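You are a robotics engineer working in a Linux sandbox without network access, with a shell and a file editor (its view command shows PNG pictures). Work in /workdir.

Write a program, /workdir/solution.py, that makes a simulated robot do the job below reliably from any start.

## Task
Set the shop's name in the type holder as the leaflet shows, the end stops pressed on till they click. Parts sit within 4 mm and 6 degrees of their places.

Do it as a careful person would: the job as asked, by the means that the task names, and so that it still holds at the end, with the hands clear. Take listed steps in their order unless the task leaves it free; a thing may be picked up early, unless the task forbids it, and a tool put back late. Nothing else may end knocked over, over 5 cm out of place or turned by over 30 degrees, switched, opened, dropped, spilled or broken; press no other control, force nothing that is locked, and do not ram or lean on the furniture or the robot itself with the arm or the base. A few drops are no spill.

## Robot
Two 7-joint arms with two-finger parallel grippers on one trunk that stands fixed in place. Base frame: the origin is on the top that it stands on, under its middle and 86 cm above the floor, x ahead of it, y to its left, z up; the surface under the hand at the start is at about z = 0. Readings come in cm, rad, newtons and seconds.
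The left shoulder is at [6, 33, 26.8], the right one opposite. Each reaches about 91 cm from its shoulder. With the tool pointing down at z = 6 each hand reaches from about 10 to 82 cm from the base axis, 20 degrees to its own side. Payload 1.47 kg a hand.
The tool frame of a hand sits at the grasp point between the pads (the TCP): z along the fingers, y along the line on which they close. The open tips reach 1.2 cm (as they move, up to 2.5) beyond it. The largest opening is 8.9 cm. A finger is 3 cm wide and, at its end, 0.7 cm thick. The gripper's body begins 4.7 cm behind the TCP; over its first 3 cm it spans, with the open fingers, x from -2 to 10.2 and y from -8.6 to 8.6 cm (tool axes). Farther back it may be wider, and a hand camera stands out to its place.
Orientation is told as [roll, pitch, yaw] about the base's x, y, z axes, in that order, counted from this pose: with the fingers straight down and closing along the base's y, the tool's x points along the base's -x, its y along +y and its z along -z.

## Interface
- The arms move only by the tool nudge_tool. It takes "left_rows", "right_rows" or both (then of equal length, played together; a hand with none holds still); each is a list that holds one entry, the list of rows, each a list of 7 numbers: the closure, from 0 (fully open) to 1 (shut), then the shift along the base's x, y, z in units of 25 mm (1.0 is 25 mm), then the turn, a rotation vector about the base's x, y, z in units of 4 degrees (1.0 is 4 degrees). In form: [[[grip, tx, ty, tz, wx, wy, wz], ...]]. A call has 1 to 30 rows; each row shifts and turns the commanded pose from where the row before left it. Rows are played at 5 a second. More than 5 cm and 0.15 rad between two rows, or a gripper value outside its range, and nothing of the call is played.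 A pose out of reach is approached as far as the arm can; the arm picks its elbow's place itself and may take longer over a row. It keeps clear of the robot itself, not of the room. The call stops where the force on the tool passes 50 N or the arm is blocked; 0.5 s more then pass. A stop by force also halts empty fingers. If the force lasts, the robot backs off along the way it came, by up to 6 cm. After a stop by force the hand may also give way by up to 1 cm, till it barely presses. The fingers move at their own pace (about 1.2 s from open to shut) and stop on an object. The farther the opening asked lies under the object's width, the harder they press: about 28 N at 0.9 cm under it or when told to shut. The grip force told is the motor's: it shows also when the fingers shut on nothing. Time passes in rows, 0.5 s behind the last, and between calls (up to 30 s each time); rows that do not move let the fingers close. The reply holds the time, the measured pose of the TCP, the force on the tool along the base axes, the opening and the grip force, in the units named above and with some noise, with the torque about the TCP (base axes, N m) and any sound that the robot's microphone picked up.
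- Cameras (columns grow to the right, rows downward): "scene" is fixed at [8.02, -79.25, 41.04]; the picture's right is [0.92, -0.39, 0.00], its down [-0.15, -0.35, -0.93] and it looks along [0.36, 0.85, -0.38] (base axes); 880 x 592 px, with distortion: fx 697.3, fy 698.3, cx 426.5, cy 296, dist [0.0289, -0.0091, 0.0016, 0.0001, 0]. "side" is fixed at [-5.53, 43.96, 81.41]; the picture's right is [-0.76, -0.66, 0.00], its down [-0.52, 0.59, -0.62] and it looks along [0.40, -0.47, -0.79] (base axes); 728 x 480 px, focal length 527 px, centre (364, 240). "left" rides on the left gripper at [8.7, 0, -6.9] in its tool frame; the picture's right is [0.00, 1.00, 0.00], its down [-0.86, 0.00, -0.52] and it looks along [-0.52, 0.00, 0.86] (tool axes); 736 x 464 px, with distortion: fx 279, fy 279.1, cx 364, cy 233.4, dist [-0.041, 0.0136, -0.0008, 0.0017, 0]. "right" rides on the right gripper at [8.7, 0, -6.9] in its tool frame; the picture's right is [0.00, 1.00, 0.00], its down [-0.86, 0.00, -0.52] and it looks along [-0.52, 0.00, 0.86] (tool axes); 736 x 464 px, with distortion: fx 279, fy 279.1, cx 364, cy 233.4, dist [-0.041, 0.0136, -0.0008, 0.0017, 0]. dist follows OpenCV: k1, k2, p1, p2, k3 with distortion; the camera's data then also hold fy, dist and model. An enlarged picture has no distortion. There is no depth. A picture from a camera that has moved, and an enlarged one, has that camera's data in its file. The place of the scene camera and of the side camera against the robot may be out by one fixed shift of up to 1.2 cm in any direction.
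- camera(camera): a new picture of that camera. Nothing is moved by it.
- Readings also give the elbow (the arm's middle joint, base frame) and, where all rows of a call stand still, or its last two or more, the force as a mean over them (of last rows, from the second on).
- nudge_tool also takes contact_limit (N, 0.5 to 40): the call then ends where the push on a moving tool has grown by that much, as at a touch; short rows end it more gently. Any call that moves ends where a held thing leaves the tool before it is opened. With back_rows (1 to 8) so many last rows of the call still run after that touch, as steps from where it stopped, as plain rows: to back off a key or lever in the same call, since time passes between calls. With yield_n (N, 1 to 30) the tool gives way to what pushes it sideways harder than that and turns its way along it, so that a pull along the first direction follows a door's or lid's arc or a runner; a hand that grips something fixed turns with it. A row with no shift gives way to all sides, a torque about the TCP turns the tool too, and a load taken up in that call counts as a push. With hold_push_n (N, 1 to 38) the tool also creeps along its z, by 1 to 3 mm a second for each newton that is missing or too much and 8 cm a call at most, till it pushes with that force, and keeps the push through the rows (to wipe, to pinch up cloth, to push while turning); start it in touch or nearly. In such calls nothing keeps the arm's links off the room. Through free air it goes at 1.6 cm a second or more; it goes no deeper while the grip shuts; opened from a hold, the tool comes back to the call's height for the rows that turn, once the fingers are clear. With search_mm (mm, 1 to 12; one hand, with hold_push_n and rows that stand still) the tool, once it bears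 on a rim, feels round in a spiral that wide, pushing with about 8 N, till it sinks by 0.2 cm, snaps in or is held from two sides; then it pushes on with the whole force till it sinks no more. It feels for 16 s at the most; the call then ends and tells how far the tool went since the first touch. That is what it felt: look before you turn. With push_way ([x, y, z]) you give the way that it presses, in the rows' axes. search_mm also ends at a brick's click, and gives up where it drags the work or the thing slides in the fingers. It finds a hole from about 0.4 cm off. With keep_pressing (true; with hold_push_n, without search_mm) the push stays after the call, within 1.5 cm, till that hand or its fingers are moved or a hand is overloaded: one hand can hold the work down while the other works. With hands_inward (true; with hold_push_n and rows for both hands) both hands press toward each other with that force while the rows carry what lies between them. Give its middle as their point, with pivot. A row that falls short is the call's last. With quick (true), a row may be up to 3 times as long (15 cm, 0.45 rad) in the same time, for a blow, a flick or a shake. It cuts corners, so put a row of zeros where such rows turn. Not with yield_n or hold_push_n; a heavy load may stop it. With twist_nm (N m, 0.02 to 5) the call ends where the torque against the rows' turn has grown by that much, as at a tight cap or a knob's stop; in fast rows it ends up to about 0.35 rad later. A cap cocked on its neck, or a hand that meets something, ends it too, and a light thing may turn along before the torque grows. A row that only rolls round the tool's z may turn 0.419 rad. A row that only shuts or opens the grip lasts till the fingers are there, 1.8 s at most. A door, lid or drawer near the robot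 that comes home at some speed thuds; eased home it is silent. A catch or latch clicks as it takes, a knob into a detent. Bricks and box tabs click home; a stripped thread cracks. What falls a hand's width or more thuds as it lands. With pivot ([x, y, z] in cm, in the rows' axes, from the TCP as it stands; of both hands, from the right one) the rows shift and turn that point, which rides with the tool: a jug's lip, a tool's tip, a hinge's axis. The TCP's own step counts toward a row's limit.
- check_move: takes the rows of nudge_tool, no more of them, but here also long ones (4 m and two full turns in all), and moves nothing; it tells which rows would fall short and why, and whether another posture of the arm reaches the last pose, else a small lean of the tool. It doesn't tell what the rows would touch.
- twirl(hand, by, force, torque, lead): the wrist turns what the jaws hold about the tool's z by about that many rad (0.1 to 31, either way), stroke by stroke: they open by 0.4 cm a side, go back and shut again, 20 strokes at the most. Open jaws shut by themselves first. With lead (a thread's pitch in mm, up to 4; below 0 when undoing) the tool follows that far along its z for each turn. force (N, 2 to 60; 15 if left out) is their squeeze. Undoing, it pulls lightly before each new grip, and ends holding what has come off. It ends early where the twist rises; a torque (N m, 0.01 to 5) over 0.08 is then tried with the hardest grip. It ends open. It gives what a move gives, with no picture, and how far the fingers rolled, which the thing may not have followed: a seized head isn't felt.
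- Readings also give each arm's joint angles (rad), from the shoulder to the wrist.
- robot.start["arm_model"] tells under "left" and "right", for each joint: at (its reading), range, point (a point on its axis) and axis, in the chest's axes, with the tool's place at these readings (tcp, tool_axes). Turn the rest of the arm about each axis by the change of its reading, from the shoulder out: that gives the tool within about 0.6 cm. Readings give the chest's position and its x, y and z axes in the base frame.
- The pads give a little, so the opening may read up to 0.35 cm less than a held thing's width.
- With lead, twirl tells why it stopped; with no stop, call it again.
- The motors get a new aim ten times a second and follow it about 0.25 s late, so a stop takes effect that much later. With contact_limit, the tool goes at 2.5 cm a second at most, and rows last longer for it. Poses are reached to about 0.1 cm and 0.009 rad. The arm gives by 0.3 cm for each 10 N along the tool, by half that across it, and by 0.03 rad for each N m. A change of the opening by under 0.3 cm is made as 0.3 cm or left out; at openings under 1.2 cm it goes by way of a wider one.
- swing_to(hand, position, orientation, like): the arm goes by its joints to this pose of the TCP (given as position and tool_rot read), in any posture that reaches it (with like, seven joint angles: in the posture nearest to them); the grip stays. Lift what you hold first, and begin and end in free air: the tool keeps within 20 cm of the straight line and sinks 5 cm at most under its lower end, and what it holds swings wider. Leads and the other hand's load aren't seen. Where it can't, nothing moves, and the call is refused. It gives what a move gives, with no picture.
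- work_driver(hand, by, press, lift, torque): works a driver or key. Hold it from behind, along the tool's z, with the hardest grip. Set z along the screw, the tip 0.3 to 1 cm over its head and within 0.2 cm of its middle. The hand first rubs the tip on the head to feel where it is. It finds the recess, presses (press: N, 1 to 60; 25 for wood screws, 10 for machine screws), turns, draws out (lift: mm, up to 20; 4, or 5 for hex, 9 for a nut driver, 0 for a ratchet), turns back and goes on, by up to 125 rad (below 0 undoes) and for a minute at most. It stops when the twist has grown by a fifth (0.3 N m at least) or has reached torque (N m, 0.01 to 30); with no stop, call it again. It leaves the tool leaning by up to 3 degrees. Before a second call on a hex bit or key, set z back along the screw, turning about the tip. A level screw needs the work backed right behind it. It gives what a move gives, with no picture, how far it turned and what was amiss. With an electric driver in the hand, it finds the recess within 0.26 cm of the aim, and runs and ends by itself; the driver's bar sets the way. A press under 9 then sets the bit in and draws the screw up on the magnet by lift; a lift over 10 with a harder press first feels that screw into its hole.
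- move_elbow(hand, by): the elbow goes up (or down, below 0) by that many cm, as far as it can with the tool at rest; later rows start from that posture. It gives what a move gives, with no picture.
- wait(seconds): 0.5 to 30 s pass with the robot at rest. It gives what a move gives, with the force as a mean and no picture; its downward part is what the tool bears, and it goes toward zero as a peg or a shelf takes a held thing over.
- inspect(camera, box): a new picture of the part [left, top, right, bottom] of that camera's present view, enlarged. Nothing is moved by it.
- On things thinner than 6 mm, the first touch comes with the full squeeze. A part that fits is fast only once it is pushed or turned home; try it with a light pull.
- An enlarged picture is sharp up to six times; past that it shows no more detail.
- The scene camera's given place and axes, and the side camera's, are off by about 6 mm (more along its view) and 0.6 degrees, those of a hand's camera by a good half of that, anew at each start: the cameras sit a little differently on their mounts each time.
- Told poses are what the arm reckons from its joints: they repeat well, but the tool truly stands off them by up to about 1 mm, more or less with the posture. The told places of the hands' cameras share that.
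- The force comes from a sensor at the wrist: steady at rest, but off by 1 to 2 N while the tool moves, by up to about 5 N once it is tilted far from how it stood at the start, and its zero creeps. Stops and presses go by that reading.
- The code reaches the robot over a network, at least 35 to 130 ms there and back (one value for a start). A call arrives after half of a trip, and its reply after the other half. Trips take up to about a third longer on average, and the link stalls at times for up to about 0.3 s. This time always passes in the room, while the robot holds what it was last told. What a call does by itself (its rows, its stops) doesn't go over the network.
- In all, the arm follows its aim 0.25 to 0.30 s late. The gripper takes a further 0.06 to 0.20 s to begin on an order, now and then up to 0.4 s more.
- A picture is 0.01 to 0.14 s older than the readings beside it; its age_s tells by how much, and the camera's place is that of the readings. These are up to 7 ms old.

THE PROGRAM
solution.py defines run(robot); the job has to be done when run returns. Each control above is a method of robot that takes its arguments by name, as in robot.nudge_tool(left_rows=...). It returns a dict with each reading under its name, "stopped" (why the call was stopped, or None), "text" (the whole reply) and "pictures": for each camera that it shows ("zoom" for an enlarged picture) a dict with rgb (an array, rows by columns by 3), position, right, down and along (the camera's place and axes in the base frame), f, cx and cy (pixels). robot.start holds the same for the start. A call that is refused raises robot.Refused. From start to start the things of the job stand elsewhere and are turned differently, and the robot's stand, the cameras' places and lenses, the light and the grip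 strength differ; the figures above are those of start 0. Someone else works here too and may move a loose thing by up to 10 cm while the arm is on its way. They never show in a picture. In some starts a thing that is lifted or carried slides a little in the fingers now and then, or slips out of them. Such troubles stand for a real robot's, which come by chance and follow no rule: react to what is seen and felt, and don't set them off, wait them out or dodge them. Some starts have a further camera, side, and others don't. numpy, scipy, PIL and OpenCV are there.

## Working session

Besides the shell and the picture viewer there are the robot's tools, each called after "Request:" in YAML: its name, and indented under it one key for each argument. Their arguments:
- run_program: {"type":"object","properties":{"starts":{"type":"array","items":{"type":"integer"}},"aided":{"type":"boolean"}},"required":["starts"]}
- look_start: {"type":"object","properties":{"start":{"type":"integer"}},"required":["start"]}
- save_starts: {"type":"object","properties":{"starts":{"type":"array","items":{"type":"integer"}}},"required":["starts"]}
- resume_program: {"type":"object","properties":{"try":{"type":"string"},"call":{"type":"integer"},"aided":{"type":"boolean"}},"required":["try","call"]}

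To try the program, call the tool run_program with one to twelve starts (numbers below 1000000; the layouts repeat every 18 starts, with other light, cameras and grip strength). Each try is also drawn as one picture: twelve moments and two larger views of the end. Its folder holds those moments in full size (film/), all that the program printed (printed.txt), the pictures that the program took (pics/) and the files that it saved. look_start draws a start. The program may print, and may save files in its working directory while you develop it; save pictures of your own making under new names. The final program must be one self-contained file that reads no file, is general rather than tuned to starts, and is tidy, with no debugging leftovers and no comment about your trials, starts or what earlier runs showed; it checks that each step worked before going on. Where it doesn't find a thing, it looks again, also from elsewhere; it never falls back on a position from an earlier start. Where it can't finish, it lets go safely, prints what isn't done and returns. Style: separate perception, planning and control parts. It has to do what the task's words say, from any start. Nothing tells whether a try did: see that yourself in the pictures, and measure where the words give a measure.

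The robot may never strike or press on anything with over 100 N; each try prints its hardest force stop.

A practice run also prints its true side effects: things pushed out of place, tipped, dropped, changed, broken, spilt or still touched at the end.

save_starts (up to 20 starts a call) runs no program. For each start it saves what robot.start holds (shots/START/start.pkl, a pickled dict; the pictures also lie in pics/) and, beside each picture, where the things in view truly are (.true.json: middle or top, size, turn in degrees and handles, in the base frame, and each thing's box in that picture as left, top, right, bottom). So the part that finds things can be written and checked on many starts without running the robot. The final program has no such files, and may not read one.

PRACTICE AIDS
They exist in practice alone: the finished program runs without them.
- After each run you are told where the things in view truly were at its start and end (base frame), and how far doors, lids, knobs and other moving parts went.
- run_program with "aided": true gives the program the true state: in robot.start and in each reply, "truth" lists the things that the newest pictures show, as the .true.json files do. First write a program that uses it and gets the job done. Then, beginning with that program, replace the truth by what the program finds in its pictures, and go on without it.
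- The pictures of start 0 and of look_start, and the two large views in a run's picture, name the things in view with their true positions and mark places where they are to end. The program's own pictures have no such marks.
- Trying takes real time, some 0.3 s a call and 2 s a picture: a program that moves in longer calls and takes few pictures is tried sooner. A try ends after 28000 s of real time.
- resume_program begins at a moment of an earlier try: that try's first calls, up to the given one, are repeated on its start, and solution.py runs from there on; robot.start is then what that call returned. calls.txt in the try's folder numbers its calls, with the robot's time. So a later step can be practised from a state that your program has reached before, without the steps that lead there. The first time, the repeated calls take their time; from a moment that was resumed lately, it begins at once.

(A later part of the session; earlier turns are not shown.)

```bash
cd /workdir && cat src/g_bench.py src/h_arm.py src/i_space.py src/j_views.py
```

```text
# --------------------------------------------------------------------------
# What has been found on the bench
# --------------------------------------------------------------------------

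@dataclasses.dataclass(eq=False)
class Slot:
    """A place in the holder: the piece that it takes and that piece's middle along the channel."""

    name: str
    x: float

    def pose(self, holder):
        return holder @ Pose(pos=(self.x, 0.0, HOLDER_FLOOR + body_half(self.name)[2]))


def leaflet_slots():
    """The places in the order of the leaflet's steps; the line is set tight against the first stop."""
    slots, edge = [Slot(STOP, PIN_X), Slot(STOP, -PIN_X)], PIN_X - WIDTHS[STOP] / 2
    for name in LINE:
        slots.append(Slot(name, edge - WIDTHS[name] / 2))
        edge -= WIDTHS[name]
    return slots


class Piece:
    """A piece of type or an end stop. Until it has been read, it has no name and a generous box."""

    def __init__(self, spot, dark):
        self.dark = dark
        self.name = None
        self.pose = Pose(pos=spot)
        self.sure = self.turned_by_touch = False
        self.slot = None
        self.moves = self.readings = 0
        self.failed_picks = []

    @property
    def half(self):
        return np.full(3, 1.4) if self.name is None else body_half(self.name)

    @property
    def face_up(self):
        return self.pose.rot[2, 2] > 0.75

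    def box(self):
        if self.name in (None, STOP) or self.slot is not None:
            return self.pose, self.half
        return self.pose @ Pose(pos=EZ * RELIEF / 2), self.half + EZ * RELIEF / 2


def rest_height(name, rot):
    """The height of a piece's middle over the level on which it rests with these axes."""
    corners = CORNERS * body_half(name) + np.outer(CORNERS[:, 2] > 0, EZ) * (0 if name == STOP else RELIEF)
    return -(corners @ rot[2]).min()


def levelled(rot):
    """These axes, turned the shortest way till one of them stands upright."""
    axis = np.abs(rot[2]).argmax()
    up = rot[:, axis] * np.sign(rot[2, axis])
    sine = np.cross(up, EZ)
    return turn(sine / np.sinc(math.acos(min(up[2], 1.0)) / math.pi)) @ rot


def fallen_flat(name, pose):
    """Where a piece comes to rest that is let go leaning a little on the bench top."""
    rot = levelled(pose.rot)
    return Pose(rot, np.r_[pose.pos[:2], rest_height(name, rot)])


class Bench:
    def __init__(self, feet):
        self.feet = feet
        self.leaflet = None
        self.holder = None
        self.trays = []
        self.pieces = []
        self.bare_spots = np.zeros((0, 2))
        self.slots = leaflet_slots()
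        self.in_doubt = True

    def backdrop(self):
        """Boxes (pose, half sizes) of the leaflet and of all that stands behind it."""
        boxes = [(Pose(pos=(90, 0, 0)), (26, 100, 24))]
        if self.leaflet is not None:
            face = self.leaflet @ Pose(turn(EY * LEAFLET_LEAN))
            boxes.append((face @ Pose(pos=(5.0, 0, 15.0)), (6.0, LEAFLET_HALF_WIDTH + 2.0, 17.0)))
        return boxes

    def fixtures(self):
        """Boxes of all that is not a piece, the bench top first."""
        boxes = [(Pose(pos=(30, 0, -50)), (150, 150, 50)), *self.backdrop()]
        for foot in self.feet:
            boxes += [(flat_pose(*foot[:2], k * math.pi / 4), (FLANGE_RADIUS, 2.65, 1.2)) for k in range(4)]
        boxes += [(flat_pose(*tray.pos[:2], heading(tray)), (*(TRAY_HALF + 0.1), TRAY_TOP)) for tray in self.trays]
        if self.holder is not None:
            boxes.append((self.holder, (*(HOLDER_HALF + 0.1), HOLDER_FLOOR)))
            for side in (-1, 1):
                boxes.append((self.holder @ Pose(pos=(0, side * np.mean(RAIL_Y), 0)),
                              (HOLDER_HALF[0], np.ptp(RAIL_Y) / 2, RAIL_TOP)))
                boxes.append((self.holder @ Pose(pos=(side * PIN_X, 0, 0)), (0.3, 0.3, PIN_TOP)))
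        else:
            boxes.append((Pose(pos=(30, 0, 0)), (30, 60, 4.5)))
        return boxes

    def boxes(self, without=None):
        return self.fixtures() + [piece.box() for piece in self.pieces if piece is not without]

    def blockers(self):
        """What may hide the holder's outline."""
        return Boxes(self.backdrop() + [piece.box() for piece in self.pieces])

    def loose(self):
        return [piece for piece in self.pieces if piece.slot is None]

    def placed(self):
        return [piece for piece in self.pieces if piece.slot is not None]

    def line_boxes(self):
        """Boxes round the pieces that are set and round their mirror images in the steel."""
        return [(piece.pose.shifted(-0.9 * EZ), piece.half + (0.15, 0.15, 1.2)) for piece in self.placed()]

    def slot_under(self, piece):
        """The open slot in which a piece already sits, if there is one."""
        for slot in self.open_slots():
            offset = slot.pose(self.holder).inv() @ piece.pose
            way = abs(offset.rot[1, 1]) if piece.name in SAME_UPSIDE_DOWN else offset.rot[1, 1]
            if slot.name == piece.name != STOP and np.abs(offset.pos).max() < 0.3 and min(way, offset.rot[2, 2]) > 0.99:
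                return slot
        return None

    def put_holder(self, pose):
        self.holder = pose
        for piece in self.placed():
            piece.pose = piece.slot.pose(pose)

    def strike_off(self, piece):
        """Forgets a piece that isn't where it was thought to be; the bench then has to be looked over."""
        self.pieces.remove(piece)
        self.in_doubt = self.in_doubt or piece.name is not None

    def open_slots(self):
        return [slot for slot in self.slots if all(piece.slot is not slot for piece in self.pieces)]

    def room_after(self, slot):
        """How much of the channel is free beyond a slot, on the side away from the first stop."""
        ends = [piece.slot.x + piece.half[0] for piece in self.pieces if piece.slot and piece.slot.x < slot.x]
        return slot.x - WIDTHS[slot.name] / 2 - max(ends, default=-HOLDER_HALF[0])

    def level(self, point):
        """The height of the floor under a point."""
        if self.holder is not None and np.all(np.abs(self.holder.into(point)[:2]) < HOLDER_HALF):
            return HOLDER_FLOOR
        return TRAY_FLOOR if any(np.all(np.abs(tray.into(point)[:2]) < TRAY_HALF) for tray in self.trays) else 0.0

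    def settled(self, name, pose):
        """A measured pose; where it lies flat, exactly so and on the level that bears it."""
        if np.abs(pose.rot[2]).max() < math.cos(0.05):
            return pose
        rot, floor = levelled(pose.rot), self.level(pose.pos)
        bottom = pose.pos[2] - rest_height(name, rot)
        level = min((floor, TRAY_TOP, RAIL_TOP), key=lambda z: abs(z - bottom) + 0.15 * (z != floor))
        return Pose(rot, pose.pos + EZ * (level - bottom) * (abs(level - bottom) < 0.4))


# --------------------------------------------------------------------------
# Planning: kinematics, clearance and routes
# --------------------------------------------------------------------------

def turns_about(axis, angles):
    """A stack of rotations about the y (1) or z (2) axis."""
    c, s = np.cos(angles), np.sin(angles)
    i, j = (2, 0) if axis == 1 else (0, 1)
    out = np.zeros(np.shape(angles) + (3, 3))
    out[..., axis, axis] = 1.0
    out[..., i, i] = out[..., j, j] = c
    out[..., j, i], out[..., i, j] = s, -s
    return out


class Arm:
    """Kinematics of one arm, from the joint axes that the robot tells."""

    AXES = (2, 1, 2, 1, 2, 1, 2)
    # The room that the forearm, the wrist and the gripper must leave to the upper arm.
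    SHOULDER_MARGINS = (2.4, 0.7, 1.3)

    def __init__(self, model, chest):
        undo, points, axes = Pose(), [], []
        for reading, point, axis in zip(model["at"], np.array(model["point"]), model["axis"]):
            points.append(undo.out(point))
            axes.append(undo.rot @ axis)
            rot = turn(-reading * unit(axis))
            undo = undo @ Pose(rot, point - rot @ point)
        self.shoulder = chest + points[0]
        self.pivots = (np.array(points) - points[0]) * (1, 0, 1)
        self.signs = np.sign([axis[k] for axis, k in zip(axes, self.AXES)])
        self.limits = np.array(model["range"], float)
        tool = undo @ Pose(np.array(model["tool_axes"]).T, model["tcp"])
        self.home = Pose(np.round(tool.rot), (tool.pos - points[0]) * (1, 0, 1))
        parts = [spheres(capsules) * (1, self.signs[0], 1, 1) for capsules in (*LINK_CAPSULES, HAND_CAPSULES)]
        parts[7][:, :3] = self.home.out(parts[7][:, :3])
        self.ball_links = links = np.concatenate([np.full(len(part), k) for k, part in enumerate(parts)])
        self.balls = np.vstack(parts)
        margins = np.zeros((8, 8))
        margins[:2, 5:], margins[2, 5:], margins[3:5, 7] = 0.8, self.SHOULDER_MARGINS, 0.1
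        a, b = np.nonzero(margins[links[:, None], links])
        self.ball_pairs = a, b, self.balls[a, 3] + self.balls[b, 3] + margins[links[a], links[b]]

    def frames(self, postures):
        """Rotation and shift of the foot and the seven links, for each posture."""
        angles = np.atleast_2d(postures) * self.signs
        rots = [np.tile(np.eye(3), (len(angles), 1, 1))]
        shifts = [np.tile(self.shoulder, (len(angles), 1))]
        for k, (axis, pivot) in enumerate(zip(self.AXES, self.pivots)):
            rots.append(rots[-1] @ turns_about(axis, angles[:, k]))
            shifts.append(shifts[-1] + (rots[-2] - rots[-1]) @ pivot)
        return np.stack(rots, 1), np.stack(shifts, 1)

    def tools(self, postures):
        """The tool's axes and place, for each posture."""
        rots, shifts = self.frames(postures)
        return rots[:, 7] @ self.home.rot, rots[:, 7] @ self.home.pos + shifts[:, 7]

    def tool(self, posture):
        rots, places = self.tools(posture)
        return Pose(rots[0], places[0])

    def strain(self, postures):
        """A cost that grows near joint limits, with a straight wrist and with a low elbow."""
        slack = np.minimum(postures - self.limits[:, 0], self.limits[:, 1] - postures)
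        rots, shifts = self.frames(postures)
        elbow = rots[:, 3] @ self.pivots[3] + shifts[:, 3] - self.shoulder
        return (6 * np.maximum(0.35 - slack, 0).sum(1) + 4 * np.maximum(0.5 - postures[:, 5], 0)
                + 0.15 * np.maximum(24 - elbow[:, 2], 0) + 0.5 * np.abs(postures[:, 2]) + 0.3 * np.abs(postures[:, 4]))

    def ball_centres(self, postures):
        rots, shifts = self.frames(postures)
        return np.einsum("nkij,kj->nki", rots[:, self.ball_links], self.balls[:, :3]) + shifts[:, self.ball_links]

    def alike(self, a, b):
        """Whether the links beyond the shoulder stand much the same in two postures."""
        first, second = self.ball_centres(np.array([a, b]))[:, self.ball_links > 2]
        return np.linalg.norm(first - second, axis=1).max() < 5.0

    def postures(self, tool, margin=0.08):
        """Postures that put the tool at this pose, sampled over the last joint's angle."""
        elbow, wrist = self.pivots[3], self.pivots[5]
        fore = wrist - elbow
        upper_length, fore_length = np.linalg.norm(elbow), np.linalg.norm(fore)
        q7 = np.arange(-3.0, 3.0, 0.04)
        r6 = tool.rot @ self.home.rot.T @ turns_about(2, -q7)
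        centre = tool.pos - self.shoulder - r6 @ (self.home.pos - wrist)
        span = np.linalg.norm(centre, axis=1)
        bend = (span ** 2 - upper_length ** 2 - fore_length ** 2) / (2 * upper_length * fore_length)
        q4 = np.arccos(np.clip(bend, -1, 1)) + math.atan2(elbow[0], elbow[2]) - math.atan2(fore[0], fore[2])
        r4 = turns_about(1, q4)
        line_local = elbow + r4 @ fore
        line_local /= np.linalg.norm(line_local, axis=1, keepdims=True)
        side_local = np.cross(EY, line_local)
        line, axis6 = centre / span[:, None], r6[:, :, 1]
        along = np.sum(line * axis6, 1)
        across = axis6 - along[:, None] * line
        width = np.maximum(np.linalg.norm(across, axis=1), 1e-9)
        across /= width[:, None]
        share = -along * np.sum(r4[:, :, 2] * line_local, 1) / (width * np.sum(r4[:, :, 2] * side_local, 1))
        possible = (np.abs(bend) < 1) & (np.abs(share) < 1)
        rest = np.sqrt(np.maximum(1 - share ** 2, 0))[:, None] * np.cross(line, across)
        local = np.stack([line_local, side_local, np.cross(line_local, side_local)], 1)
        found = []
        for side in (share[:, None] * across + rest, share[:, None] * across - rest):
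            r3 = np.stack([line, side, np.cross(line, side)], 2) @ local
            r56 = np.swapaxes(r3 @ r4, 1, 2) @ r6
            q5, q6 = np.arctan2(-r56[:, 0, 1], r56[:, 1, 1]), np.arctan2(-r56[:, 2, 0], r56[:, 2, 2])
            for flip in (1, -1):
                q1 = np.arctan2(flip * r3[:, 1, 2], flip * r3[:, 0, 2])
                q2 = flip * np.arccos(np.clip(r3[:, 2, 2], -1, 1))
                q3 = np.arctan2(flip * r3[:, 2, 1], -flip * r3[:, 2, 0])
                found.append(np.column_stack([q1, q2, q3, q4, q5, q6, q7])[possible] * self.signs)
        found = np.vstack(found)
        return found[np.all((found > self.limits[:, 0] + margin) & (found < self.limits[:, 1] - margin), axis=1)]


class Space:
    """The free space of one arm among the room's boxes, the mast and the other arm."""

    HAND_BALLS = spheres(HAND_CAPSULES)
    JOINT_WEIGHTS = np.array([1.0, 1.0, 0.7, 0.7, 0.5, 0.5, 0.3])
    ARM_GAP = 0.7
    ROUTE_GAP = 1.5

    def __init__(self, arm, room, other_arm, other_posture):
        self.arm = arm
        self.room = Boxes(room)
        other_hand = other_arm.tool(other_posture).out([(0, y, -2) for y in (-4, 0, 4)])
        self.fixed = np.vstack([spheres(MAST_CAPSULES), np.c_[other_hand, np.full(3, 5.5)],
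                                np.c_[other_arm.ball_centres(other_posture)[0], other_arm.balls[:, 3] + 1.0]])
        self.foot = arm.balls[arm.ball_links < 2] + np.r_[arm.shoulder, 0.0]

    def finger_gaps(self, rots, places, opening, inward=0.0, enough=3.0):
        """Clearance of the fingers and the palm at each tool pose."""
        centres, halves = hand_boxes(opening, inward)
        balls = np.vstack([self.fixed, self.foot])
        balls = balls[np.linalg.norm(balls[:, None, :3] - places, axis=2).min(1) < 24]
        local = np.einsum("nbi,nij->nbj", balls[:, :3] - places[:, None], rots)
        robot = box_distance(local[:, :, None] - centres, halves) - balls[:, 3:] - self.ARM_GAP
        return np.minimum(self.room.gaps(rots, places, centres, halves, enough), robot.min(axis=(1, 2), initial=enough))

    def body_gaps(self, rots, places):
        """Clearance of the gripper's body and camera at each tool pose."""
        centres = np.einsum("nij,kj->nki", rots, self.HAND_BALLS[:, :3]) + places[:, None]
        radii = self.HAND_BALLS[:, 3]
        return np.minimum((self.room.distances(centres).min(-1) - radii).min(1),
                          ball_gaps(centres, radii, np.vstack([self.fixed, self.foot])))

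    def arm_gaps(self, postures):
        """Clearance of the links and the gripper's body in each posture."""
        centres, radii = self.arm.ball_centres(postures), self.arm.balls[:, 3]
        moving = self.arm.ball_links >= 2
        a, b, apart = self.arm.ball_pairs
        own = (np.linalg.norm(centres[:, a] - centres[:, b], axis=2) - apart).min(1)
        room = (self.room.distances(centres[:, moving]).min(-1) - radii[moving]).min(1)
        return np.minimum.reduce([own, room, ball_gaps(centres[:, moving], radii[moving], self.fixed)])

    def postures(self, tool, near, count=1):
        """The best few clear postures for a tool pose that differ from one another, with their costs."""
        options = self.arm.postures(tool)
        costs = self.arm.strain(options) + 0.5 * np.abs(options - near) @ self.JOINT_WEIGHTS
        order = np.argsort(costs)[:240:2]
        options, costs = options[order], costs[order]
        chosen = []
        for first in range(0, len(options), 30):
            batch = slice(first, first + 30)
            gaps = self.arm_gaps(options[batch])
            rated = costs[batch] + 0.5 * np.maximum(2.5 - gaps, 0)
            for k in np.argsort(rated):
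                posture = options[batch][k]
                if gaps[k] > self.ARM_GAP and all(np.abs(posture - other).max() > 0.6 for other, _ in chosen):
                    chosen.append((posture, rated[k]))
                    if len(chosen) == count:
                        return chosen
        return chosen

    def follow(self, posture, tool):
        """The clear posture for a tool pose close by, or None where the arm would have to swing round."""
        options = self.arm.postures(tool, margin=0.04)
        change = np.linalg.norm(options - posture, axis=1)
        order = [k for k in np.argsort(change)[:4] if change[k] < 0.9]
        clear = [k for k, gap in zip(order, self.arm_gaps(options[order])) if gap > self.ARM_GAP] if order else []
        return options[clear[0]] if clear else None

    def gaps(self, postures, opening, load=None):
        """Clearance of the whole arm and of its load (pose in the tool, half sizes) in each posture."""
        rots, places = self.arm.tools(postures)
        gaps = np.minimum(self.arm_gaps(postures), self.finger_gaps(rots, places, opening, enough=2.0))
        if load is not None:
            pose, half = load
            held = self.room.gaps(rots @ pose.rot, rots @ pose.pos + places, np.zeros((1, 3)), half[None], 2.0)
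            gaps = np.minimum(gaps, held)
        return gaps

    def _leg_is_clear(self, a, b, opening, load):
        count = int(np.abs(b - a) @ self.JOINT_WEIGHTS / 0.06) + 3
        gaps = self.gaps(np.linspace(a, b, count), opening, load)
        steps = np.arange(count) * 0.1 - 0.25
        return np.all(gaps > np.minimum(np.minimum(gaps[0] + steps, gaps[-1] + steps[::-1]), self.ROUTE_GAP))

    def route(self, start, goal, opening, load=None, attempt=0):
        """Postures that lead to the goal by straight, clear joint moves, others at each attempt; None without any."""
        random = np.random.default_rng(attempt)
        sides, ends = ([[start]], [[goal]]), (start, goal)
        if attempt < 2 and self._leg_is_clear(start, goal, opening, load):
            return self._short_legs([start, goal])
        for spread in (0.12, 0.25, 0.4, 0.6, 0.8):
            share = random.uniform(0.0, 1.0, (80, 1))
            vias = ends[0] + share * (ends[1] - ends[0]) + random.normal(0, spread, (80, 7))
            vias = np.clip(vias, self.arm.limits[:, 0] + 0.15, self.arm.limits[:, 1] - 0.15)
            vias = vias[self.gaps(vias, opening, load) > 1.9]
            detour = sum(np.linalg.norm((vias - end) * self.JOINT_WEIGHTS, axis=1) for end in ends)
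            for via in vias[np.argsort(detour + 0.02 * self.arm.tools(vias)[1][:, 2])[:10]]:
                links = [next((chain for chain in chains[:6] if self._leg_is_clear(chain[-1], via, opening, load)), None)
                         for chains in sides]
                if links[0] and links[1]:
                    return self._short_legs(links[0] + [via] + links[1][::-1])
                for chains, link in zip(sides, links):
                    if link:
                        chains.insert(1, link + [via])
        return None

    def _short_legs(self, path):
        """The path without its start, its legs split till the tool keeps near a straight line in each."""
        out = []
        for a, b in zip(path, path[1:]):
            places = self.arm.tools(np.linspace(a, b, 11))[1]
            astray = np.linalg.norm(places - np.linspace(places[0], places[-1], 11), axis=1).max()
            if astray > 12 or places[:, 2].min() < min(places[0, 2], places[-1, 2]) - 3:
                out += self._short_legs([a, (a + b) / 2, b])
            else:
                out.append(b)
        return out

    def sees(self, eye, point, radius):
        """Whether nothing stands between the eye and a ball round the point."""
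        way = unit(eye - point)
        steps = np.arange(radius + 0.3, np.linalg.norm(eye - point), 0.5)
        line = point + steps[:, None] * way
        return (self.room.distances(line).min() > 0.9 * min(radius, 1.3)
                and ball_gaps(line[None], np.full(len(line), radius), np.vstack([self.fixed, self.foot]))[0] > 0)


# --------------------------------------------------------------------------
# Planning: where to look from
# --------------------------------------------------------------------------

CAMERA_SLANT = math.acos(CAMERA_MOUNT.rot[2, 2])


def direction(azimuth, slant):
    """A unit vector that leans from straight up by slant, toward azimuth."""
    return np.array([math.cos(azimuth) * math.sin(slant), math.sin(azimuth) * math.sin(slant), math.cos(slant)])


def upright_tool(azimuth, pitch=0.0):
    """Tool axes with the fingers down and the camera toward azimuth; pitch lowers the camera's side."""
    return yaw(azimuth) @ turn(EY * pitch) @ np.diag([1.0, -1.0, -1.0])


def viewpoints(space, near, point, azimuth, slant, distance, radius=1.8, leeway=0.8):
    """Postures from which the hand's camera sees a point from about this direction, best first."""
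    options = itertools.product(np.array([0, -0.33, 0.33, -0.67, 0.67, -1, 1]) * leeway, (0, -0.2, -0.4),
                                (0, 5, 10), (0, -0.55, 0.55, -1.05, 1.05))
    options = sorted((3 * abs(a) + 5 * abs(b) + 0.15 * c + 0.7 * abs(d), a, b, c, d) for a, b, c, d in options)
    found = []
    for cost, round_by, steeper, farther, askew in options:
        while found and found[0][0] < cost + 2.5:
            yield found.pop(0)[1]
        eye = point + (distance + farther) * direction(azimuth + round_by, slant + steeper)
        if space.sees(eye, point, radius):
            rot = upright_tool(azimuth + round_by + askew, (slant + steeper - CAMERA_SLANT) * math.cos(askew))
            tool = Pose(rot, eye - rot @ CAMERA_MOUNT.pos)
            if space.body_gaps(rot[None], tool.pos[None])[0] > 2 and space.finger_gaps(
                    rot[None], tool.pos[None], FULL_OPENING)[0] > 2:
                found += [(cost + effort, posture) for posture, effort in space.postures(tool, near)]
                found.sort(key=lambda item: item[0])
    yield from (posture for _, posture in found)
```

```bash
cd /workdir && cat src/k_moves.py src/m_rig.py src/n_travel.py
```

```text
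# --------------------------------------------------------------------------
# Planning: grasps and moves
# --------------------------------------------------------------------------

HOVER = 5.5
MOST_DROP = 0.45
RELEASE_ROOM = 0.6
SET_DOWN_LEAN = 0.3


@dataclasses.dataclass
class Grasp:
    """A way to hold a piece: the tool's pose in the piece's frame, the axis that it closes along, its first opening."""

    pose: Pose
    axis: int
    opening: float
    cost: float


@dataclasses.dataclass
class Move:
    """One carry of a piece, to a slot or, without one, to a bare spot; the postures hover over both ends."""

    hand: str
    piece: Piece
    grasp: Grasp
    target: Pose
    slot: Slot
    pick_posture: np.ndarray
    put_posture: np.ndarray


def grip_width(name, axis):
    return 2 * body_half(name)[axis] + (RELIEF if axis == 2 and name != STOP else 0.0)


def way_out(tool):
    """The steepest way up that stays between the fingers."""
    return unit(EZ - tool.rot[:, 1] * tool.rot[2, 1])


def hand_gaps(space, pose, rots, places, opening, inward):
    """Clearance of the whole hand at tool poses that are given in the frame of a piece at this pose."""
    rots, places = pose.rot @ rots, pose.out(places)
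    return np.minimum(space.finger_gaps(rots, places, opening, inward, 0.6), space.body_gaps(rots, places) - 0.5)


def shortfall(gaps, wanted, least):
    """A cost that grows as gaps shrink under what is wanted, and bars those under the least."""
    return 3 * np.maximum(wanted - gaps, 0) + 20 * np.maximum(least + 0.1 - gaps, 0) + 20 * (gaps < least)


class GraspSearch:
    """Finds, for each way in which the fingers can point, where they best sit on a piece.

    ends are the poses that the piece takes, each with a function that rates tool poses in its frame.
    """

    FACE = np.array(list(itertools.product(np.linspace(-0.95, 0.95, 20), repeat=2)))
    STEPS = np.array(list(itertools.product((0, -1, 1), repeat=2)), float)
    GRID = np.array(list(itertools.product(np.linspace(-1.5, 1.5, 7), np.linspace(-0.8, 0.8, 5))))

    def __init__(self, name, axis, ends):
        self.name, self.axis, self.ends = name, axis, ends
        closing, *plane = np.roll(np.eye(3), -axis, axis=0)
        self.face = self.FACE @ (plane * body_half(name))
        self.face_area = 4 * np.prod(plane @ body_half(name))
        self.middle = closing * (grip_width(name, axis) / 2 - body_half(name)[axis])
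        ways = [math.cos(angle) * plane[0] + math.sin(angle) * plane[1] for angle in np.arange(48) * math.pi / 24]
        rots = np.array([np.column_stack([np.cross(y, z), y, z]) for z in ways for y in (closing, -closing)])
        self.rots = rots[np.all([rots[:, :, 2] @ pose.rot[2] < -0.33 for pose, _ in ends], axis=0)]

    def _places(self, rots, seats):
        """Seats tell how far beside and beyond the piece's middle the fingertips are."""
        tip = finger_tip(grip_width(self.name, self.axis))
        return self.middle + rots[:, :, 0] * seats[:, :1] + rots[:, :, 2] * (seats[:, 1:] - tip)

    def _costs(self, seats):
        rots, flat = np.repeat(self.rots, seats.shape[1], 0), seats.reshape(-1, 2)
        beside = FINGER_HALF_WIDTH - 0.15 - np.abs(rots[:, :, 0] @ self.face.T - flat[:, :1])
        behind = flat[:, 1:] - 0.1 - rots[:, :, 2] @ self.face.T
        area = self.face_area * np.clip(np.minimum(beside, behind) / 0.1 + 0.5, 0, 1).mean(1)
        costs = 2.4 * np.maximum(1 / (area + 0.01) - 0.4, 0) + 20 * (area < 0.4) + 0.15 * np.abs(flat[:, 0])
        hopeful = area > 0.25
        for _, rate in self.ends:
            costs[hopeful] += rate(rots[hopeful], self._places(rots, flat)[hopeful])
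        return (costs + 100 * ~hopeful).reshape(seats.shape[:2])

    def grasps(self, opening):
        if not len(self.rots):
            return []
        seats, rows = np.zeros((len(self.rots), 2)), np.arange(len(self.rots))
        for steps in (self.GRID, 0.25 * self.STEPS, 0.12 * self.STEPS, 0.06 * self.STEPS, 0.04 * self.STEPS):
            costs = self._costs(seats[:, None] + steps)
            seats = seats + steps[costs.argmin(1)]
        return [Grasp(Pose(rot, place), self.axis, opening, cost)
                for rot, place, cost in zip(self.rots, self._places(self.rots, seats), costs.min(1)[rows]) if cost < 20]


class Planner:
    """Plans the moves of one piece for one hand, with the other hand at rest."""

    def __init__(self, hand, space, near, bench, piece):
        self.hand, self.space, self.near, self.bench, self.piece = hand, space, near, bench, piece

    def insertion(self, slot):
        """The best move straight into a slot, and by how much it is worse than one from a free place."""
        name, target = self.piece.name, slot.pose(self.bench.holder)
        end = (target, functools.partial(self._rate_slot, target))
        ideal = min((grasp.cost for grasp in GraspSearch(name, 1, [end]).grasps(0.0)), default=0.0)
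        options = []
        for flip in (0.0, math.pi) if name in SAME_UPSIDE_DOWN else (0.0,):
            turned = target @ Pose(yaw(flip))
            end = (turned, functools.partial(self._rate_slot, turned))
            options += [(grasp, turned) for grasp in self._grasps(self.piece.pose, end, (1,))]
        best = (None, math.inf)
        for grasp, turned in sorted(options, key=lambda option: option[0].cost):
            if grasp.cost - ideal > best[1]:
                break
            pick = self.hover_posture(self.piece.pose @ grasp.pose, self.near)
            put = pick and self.hover_posture(turned @ grasp.pose, pick[0])
            if put and (excess := grasp.cost - ideal + 0.15 * (pick[1] + put[1])) < best[1]:
                best = (Move(self.hand, self.piece, grasp, turned, slot, pick[0], put[0]), excess)
        return best

    def staging(self, pose, turns_left):
        """A move to a bare spot that stands the piece up, or from which so many more moves will."""
        upright = [np.eye(3)]
        others = [turn(way * math.pi / 2) for way in (EX, -EX, EY, -EY)] + [turn(EX * math.pi)]
        for rot in sorted(others, key=lambda rot: -rot[2] @ pose.rot[2]) if turns_left else upright:
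            if abs(rot[2] @ pose.rot[2]) < 0.5:
                rot = rot @ turn(SET_DOWN_LEAN * unit(np.cross(pose.rot[2], rot[2])))
            rest = Pose(rot, EZ * rest_height(self.piece.name, rot))
            for grasp in self._grasps(pose, (rest, functools.partial(self._rate_bare, rest)), range(3))[:14]:
                pick = self.hover_posture(pose @ grasp.pose, self.near)
                for target, put in itertools.islice(self.puts(rest, grasp.pose, pick[0]), 3) if pick else ():
                    if not turns_left or self.staging(fallen_flat(self.piece.name, target), turns_left - 1):
                        return Move(self.hand, self.piece, grasp, target, None, pick[0], put)
        return None

    def puts(self, rest, grasp, near):
        """Poses on bare spots at which this grasp can set the piece down, each with its hover posture."""
        tool, start = rest @ grasp, self.space.arm.tool(near)
        options = []
        for spot, cost in self._bare_spots(start.pos):
            for angle in np.arange(12) * math.pi / 6:
                frame = flat_pose(*spot, angle)
                options.append((cost + 0.6 * np.linalg.norm(start.step_to(frame @ tool)[3:]), frame))
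        frames = [frame for _, frame in sorted(options, key=lambda option: option[0])]
        if not frames:
            return
        rots, places = np.array([f.rot @ tool.rot for f in frames]), np.array([f.out(tool.pos) for f in frames])
        raised = hand_gaps(self.space, Pose(pos=EZ * 0.5), rots, places, 5.5, 1.6)
        found = []
        for frame in itertools.islice(itertools.compress(frames, raised > 0.45), 40):
            if put := self.hover_posture(frame @ tool, near):
                found.append((put[1], len(found), frame @ rest, put[0]))
                if len(found) == 6:
                    break
        yield from ((target, posture) for _, _, target, posture in sorted(found))

    def hover_posture(self, tool, near):
        """A posture over this tool pose from which the arm can go straight down to it, with its cost."""
        lift = way_out(tool) * HOVER
        for posture, cost in self.space.postures(tool, near, 3):
            halfway = self.space.follow(posture, tool.shifted(lift / 2))
            hover = None if halfway is None else self.space.follow(halfway, tool.shifted(lift))
            if hover is not None:
                return hover, cost
        return None

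    def _bare_spots(self, start):
        """A few spots on the bench top with room all round, each with a cost."""
        spots = self.bench.bare_spots
        room = Boxes(self.bench.boxes(self.piece)[1:]).distances(np.c_[spots, np.ones(len(spots))]).min(1)
        reach = np.linalg.norm(spots - self.space.arm.shoulder[:2], axis=1)
        costs = (0.8 * np.maximum(8 - room, 0) + 0.2 * np.maximum(np.abs(reach - 36) - 9, 0)
                 + 0.3 * np.maximum(20 - spots[:, 0], 0) + 0.05 * np.linalg.norm(spots - start[:2], axis=1))
        chosen = []
        for k in np.argsort(costs):
            if len(chosen) < 6 and room[k] > 3.5 and all(np.linalg.norm(spots[k] - spot) > 6 for spot, _ in chosen):
                chosen.append((spots[k], costs[k]))
        return chosen

    def _grasps(self, pose, end, axes):
        """Grasps that are clear both where the piece lies and at the other end, best first."""
        grasps = []
        for axis in axes:
            if max(abs(pose.rot[2, axis]), abs(end[0].rot[2, axis])) > 0.75:
                continue
            for room, penalty in ((1.2, 0.0), (0.65, 1.0)):
                width = grip_width(self.piece.name, axis)
                rate = functools.partial(self._rate_pick, pose, width, room)
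                found = GraspSearch(self.piece.name, axis, [(pose, rate), end]).grasps(width + room)
                for grasp in found:
                    grasp.cost += penalty + 1.5 * (axis == 2)
                grasps += found
                if any(grasp.cost < 2.0 for grasp in found):
                    break
        return sorted(grasps, key=lambda grasp: grasp.cost)

    def _rate_pick(self, pose, width, room, rots, places):
        gaps = hand_gaps(self.space, pose, rots, places, width + room, room / 2)
        costs = shortfall(gaps, 0.5, 0.1) + np.arccos(np.clip(-rots[:, :, 2] @ pose.rot[2], -1, 1)) ** 2
        for failed in self.piece.failed_picks:
            alike = np.abs(np.einsum("ij,nij->nj", failed.rot, pose.rot @ rots)).min(1) > 0.95
            costs += 3.0 * alike * np.maximum(1 - np.linalg.norm(pose.out(places) - failed.pos, axis=1), 0)
        return costs

    def _rate_slot(self, target, rots, places):
        def gaps(drop):
            return hand_gaps(self.space, target.shifted(EZ * drop), rots, places, BODY_DEPTH + RELEASE_ROOM, 0.5)

        lean = np.arccos(np.clip(-rots[:, 2, 2], -1, 1))
        seated = shortfall(gaps(0.0), 0.25, 0.05)
        if self.piece.name == STOP:
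            return seated + 12 * lean ** 2 + 2 * np.abs(places[:, 0])
        return np.minimum(seated, shortfall(gaps(MOST_DROP), 0.25, 0.05) + 1.5) + 3 * lean ** 2

    def _rate_bare(self, rest, rots, places):
        centres, halves = hand_boxes(3.0)
        corners = (centres[:, None] + halves[:, None] * CORNERS).reshape(-1, 3)
        ups, heights = np.einsum("j,njk->nk", rest.rot[2], rots), rest.out(places)[:, 2]
        balls = Space.HAND_BALLS
        gaps = heights + np.minimum((ups @ corners.T).min(1), (ups @ balls[:, :3].T - balls[:, 3]).min(1) - 0.5)
        return shortfall(gaps, 0.5, 0.15) + np.arccos(np.clip(-ups[:, 2], -1, 1)) ** 2


def best_move(planners, slot):
    """The next move for a piece: into its slot if a good grasp allows it, else to a bare spot."""
    piece, direct, excess = planners[0].piece, None, math.inf
    for planner in planners if piece.face_up and piece.name == slot.name else ():
        direct, excess = min((direct, excess), planner.insertion(slot), key=lambda option: option[1])
        if excess < 2.5:
            break
    if direct is not None and (excess < 3.2 or piece.moves > 1):
        return direct
    stagings = (planner.staging(piece.pose, turns) for turns in range(3) for planner in planners)
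    return next(filter(None, stagings), direct)


def least_drop(space, tool):
    """How far above this pose the tool must stay for the fingers to keep clear; None if that is too far."""
    drops = np.arange(0.0, MOST_DROP + 0.12, 0.05)
    gaps = space.finger_gaps(np.tile(tool.rot, (len(drops), 1, 1)), tool.pos + drops[:, None] * EZ,
                             BODY_DEPTH + RELEASE_ROOM, 0.5)
    return next((drop for drop, gap in zip(drops, gaps) if gap > min(0.08, gaps.max() - 0.01) > -0.05), None)


# --------------------------------------------------------------------------
# Control: the robot's controls in terms of poses
# --------------------------------------------------------------------------

class Setback(Exception):
    """A step didn't go as planned; the job looks again and carries on."""


class Rig:
    def __init__(self, robot):
        self.robot = robot
        self.state = robot.start
        chest = np.array(self.state["chest position"])
        self.arms = {hand: Arm(self.state["arm_model"][hand], chest) for hand in HANDS}
        self.aim = {hand: self.tool(hand) for hand in HANDS}
        self.closure = dict.fromkeys(HANDS, 0.0)
        self.mount_error = {hand: Pose() for hand in HANDS}
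        self.wood = {hand: wood_tint(View(self.state["pictures"][hand])) for hand in HANDS}
        self.first_views = {hand: self._view(hand, self.state["pictures"][hand]) for hand in HANDS}
        self.clicks = 0

    def tool(self, hand):
        rot = Rotation.from_euler("xyz", self.state[hand + "_tool_rot"]).as_matrix() @ TOOL_DOWN
        return Pose(rot, self.state[hand + "_position"])

    def joints(self, hand):
        return np.array(self.state[hand + "_joint angles"])

    def opening(self, hand):
        return self.state[hand + "_opening"]

    def holds(self, hand):
        return self.state[hand + "_gripper_force"] > 5.0 and self.opening(hand) > 0.8

    def stands_in(self, hand, posture):
        arm = self.arms[hand]
        return np.linalg.norm(arm.tool(posture).pos - self.tool(hand).pos) < 1.0 and arm.alike(self.joints(hand), posture)

    def _call(self, control, **arguments):
        reply = getattr(self.robot, control)(**arguments)
        self.state = {**self.state, **reply}
        self.clicks += any(sound in str(reply.get("heard")) for sound in ("snap", "click"))
        return reply

    def swing(self, hand, posture):
        """A straight joint move, if the robot takes it on; returns why it was stopped, if it was."""
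        tool = self.arms[hand].tool(posture)
        angles = Rotation.from_matrix(tool.rot @ TOOL_DOWN).as_euler("xyz")
        try:
            self._call("swing_to", hand=hand, position=tool.pos.tolist(), orientation=angles.tolist(),
                       like=posture.tolist())
        except self.robot.Refused:
            return None
        self.aim[hand] = self.tool(hand) if self.state["stopped"] else tool
        return self.state["stopped"]

    def rows(self, hand, goal, stride):
        step = self.aim[hand].step_to(goal)
        count = min(30, int(max(np.linalg.norm(step[:3]) / stride, np.linalg.norm(step[3:]) / 0.1)) + 1)
        return [[self.closure[hand], *(step[:3] / 2.5 / count), *(np.degrees(step[3:]) / 4 / count)]] * count

    def play(self, hand, rows, goal=None, **options):
        """Plays rows that lead to the goal; returns why they were stopped, if they were."""
        stopped = self._call("nudge_tool", **{hand + "_rows": [np.array(rows, float).tolist()]}, **options)["stopped"]
        reached = goal is not None and not stopped and np.linalg.norm(self.tool(hand).pos - goal.pos) < 0.3
        self.aim[hand] = goal if reached else self.tool(hand)
        return stopped

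    def move(self, hand, goal, stride=1.5, **options):
        return self.play(hand, self.rows(hand, goal, stride), goal, **options)

    def shift(self, hand, step, stride=1.5, **options):
        return self.move(hand, self.aim[hand].shifted(step), stride, **options)

    def press(self, hand, force, **options):
        """Presses straight down with this force."""
        still = [[self.closure[hand], 0, 0, 0, 0, 0, 0]] * 6
        return self.play(hand, still, hold_push_n=force, push_way=[0, 0, -1], **options)

    def grip(self, hand, opening):
        closure = float(np.clip(1 - opening / FULL_OPENING, 0, 1))
        if closure != self.closure[hand]:
            self.closure[hand] = closure
            self.play(hand, [[closure, 0, 0, 0, 0, 0, 0]] * 2, self.aim[hand])

    def _view(self, hand, picture):
        """A hand camera's picture, with the parts of the robot that may hide things in it."""
        centres, halves = hand_boxes(self.opening(hand))
        fingers = Boxes([(self.tool(hand) @ Pose(pos=centre), half + 0.12) for centre, half in zip(centres[2:], halves[2:])])
        links = [spheres(MAST_CAPSULES)]
        for owner, arm in self.arms.items():
            balls = np.c_[arm.ball_centres(self.joints(owner))[0], arm.balls[:, 3] + 0.5]
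            links.append(balls[arm.ball_links < (6 if owner == hand else 8)])
        links.append(np.c_[self.tool(OTHER[hand]).out([(0, y, -2) for y in (-4, 0, 4)]), np.full(3, 5.0)])
        return View(picture, self.mount_error[hand], self.wood[hand], fingers, np.vstack(links))

    def picture(self, hand):
        return self._view(hand, self._call("camera", camera=hand)["pictures"][hand])

    def enlarged(self, hand, box):
        reply = self._call("inspect", camera=hand, box=[int(round(v)) for v in box])
        return self._view(hand, reply["pictures"]["zoom"])

    def close_up(self, hand, point, radius):
        """An enlarged picture of the ball round this point."""
        lens = self.first_views[hand]
        local = (self.tool(hand) @ CAMERA_MOUNT @ self.mount_error[hand]).into(point)
        size = np.array([lens.width, lens.height], float)
        half = size / 2 * np.clip(2 * radius * lens.focal[0] / local[2] / lens.height, 1 / 6, 1)
        middle = np.clip(lens.pixels(local), half, size - half)
        return self.enlarged(hand, [*(middle - half), *(middle + half)])


class Travel:
    """Moves an arm through the free space, with the other one at rest."""

    # Routes keep above a piece's height everywhere, for a piece may lie where none was seen.
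    LOW_AIR = (Pose(pos=(30, 0, 0)), (150, 150, 2.4))

    def __init__(self, rig, bench):
        self.rig, self.bench = rig, bench
        self.rest = {}

    def space(self, hand, without=None):
        other = OTHER[hand]
        return Space(self.rig.arms[hand], self.bench.boxes(without), self.rig.arms[other],
                     self.rest.get(other, self.rig.joints(other)))

    def go(self, hand, posture, piece=None, held=None):
        """Swings to a posture; held is the pose of the carried piece in the tool. Tells whether it got there."""
        other = OTHER[hand]
        if other in self.rest and not self.rig.stands_in(other, self.rest[other]):
            self.park(other)
        return self._follow_route(hand, posture, piece, held)

    def reach(self, hand, tool):
        options = self.space(hand).postures(tool, self.rig.joints(hand), 3)
        return any(self.go(hand, posture) for posture, _ in options)

    def park(self, hand):
        """Brings an arm to its rest, out to its own side."""
        rig = self.rig
        for _ in range(4):
            if hand in self.rest:
                options = [self.rest[hand]]
            else:
                tool = Pose(upright_tool(math.pi), (33, 52 * SIDE[hand], 24))
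                options = [posture for posture, _ in self.space(hand).postures(tool, rig.joints(hand), 3)]
            for posture in options:
                if self._follow_route(hand, posture):
                    self.rest[hand] = posture
                    return
            rig.shift(hand, 4 * EZ + 2 * EY * SIDE[hand], contact_limit=8)
        raise Setback(f"the {hand} arm found no way to its rest")

    def _follow_route(self, hand, posture, piece=None, held=None):
        rig, other = self.rig, OTHER[hand]
        space = Space(rig.arms[hand], [*self.bench.boxes(piece), self.LOW_AIR], rig.arms[other], rig.joints(other))
        for attempt in range(4):
            start = rig.joints(hand)
            path = space.route(start, posture, rig.opening(hand), piece and (held, piece.half + RELIEF), attempt)
            if path and all(self._swing(hand, leg, piece) for leg in path):
                return True
            if np.abs(rig.joints(hand) - start).max() < 0.05:
                self._make_room(hand, space)
        return False

    def _swing(self, hand, posture, piece):
        stopped = self.rig.swing(hand, posture)
        if piece is not None and not self.rig.holds(hand):
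            raise Setback(f"the {piece.name} slipped out on the way")
        if stopped:
            self.bench.in_doubt = True
            raise Setback(f"the {hand} arm met something")
        return self.rig.stands_in(hand, posture)

    def _make_room(self, hand, space):
        """Where the arm stands cramped, draws the hand up and away from its shoulder."""
        tool = self.rig.tool(hand)
        if space.gaps(self.rig.joints(hand)[None], self.rig.opening(hand))[0] < space.ROUTE_GAP:
            outward = unit((tool.pos - space.arm.shoulder) * (1, 1, 0))
            self.rig.shift(hand, 2.5 * EZ + 2.0 * outward * (tool.pos[0] < 35), contact_limit=6)
```

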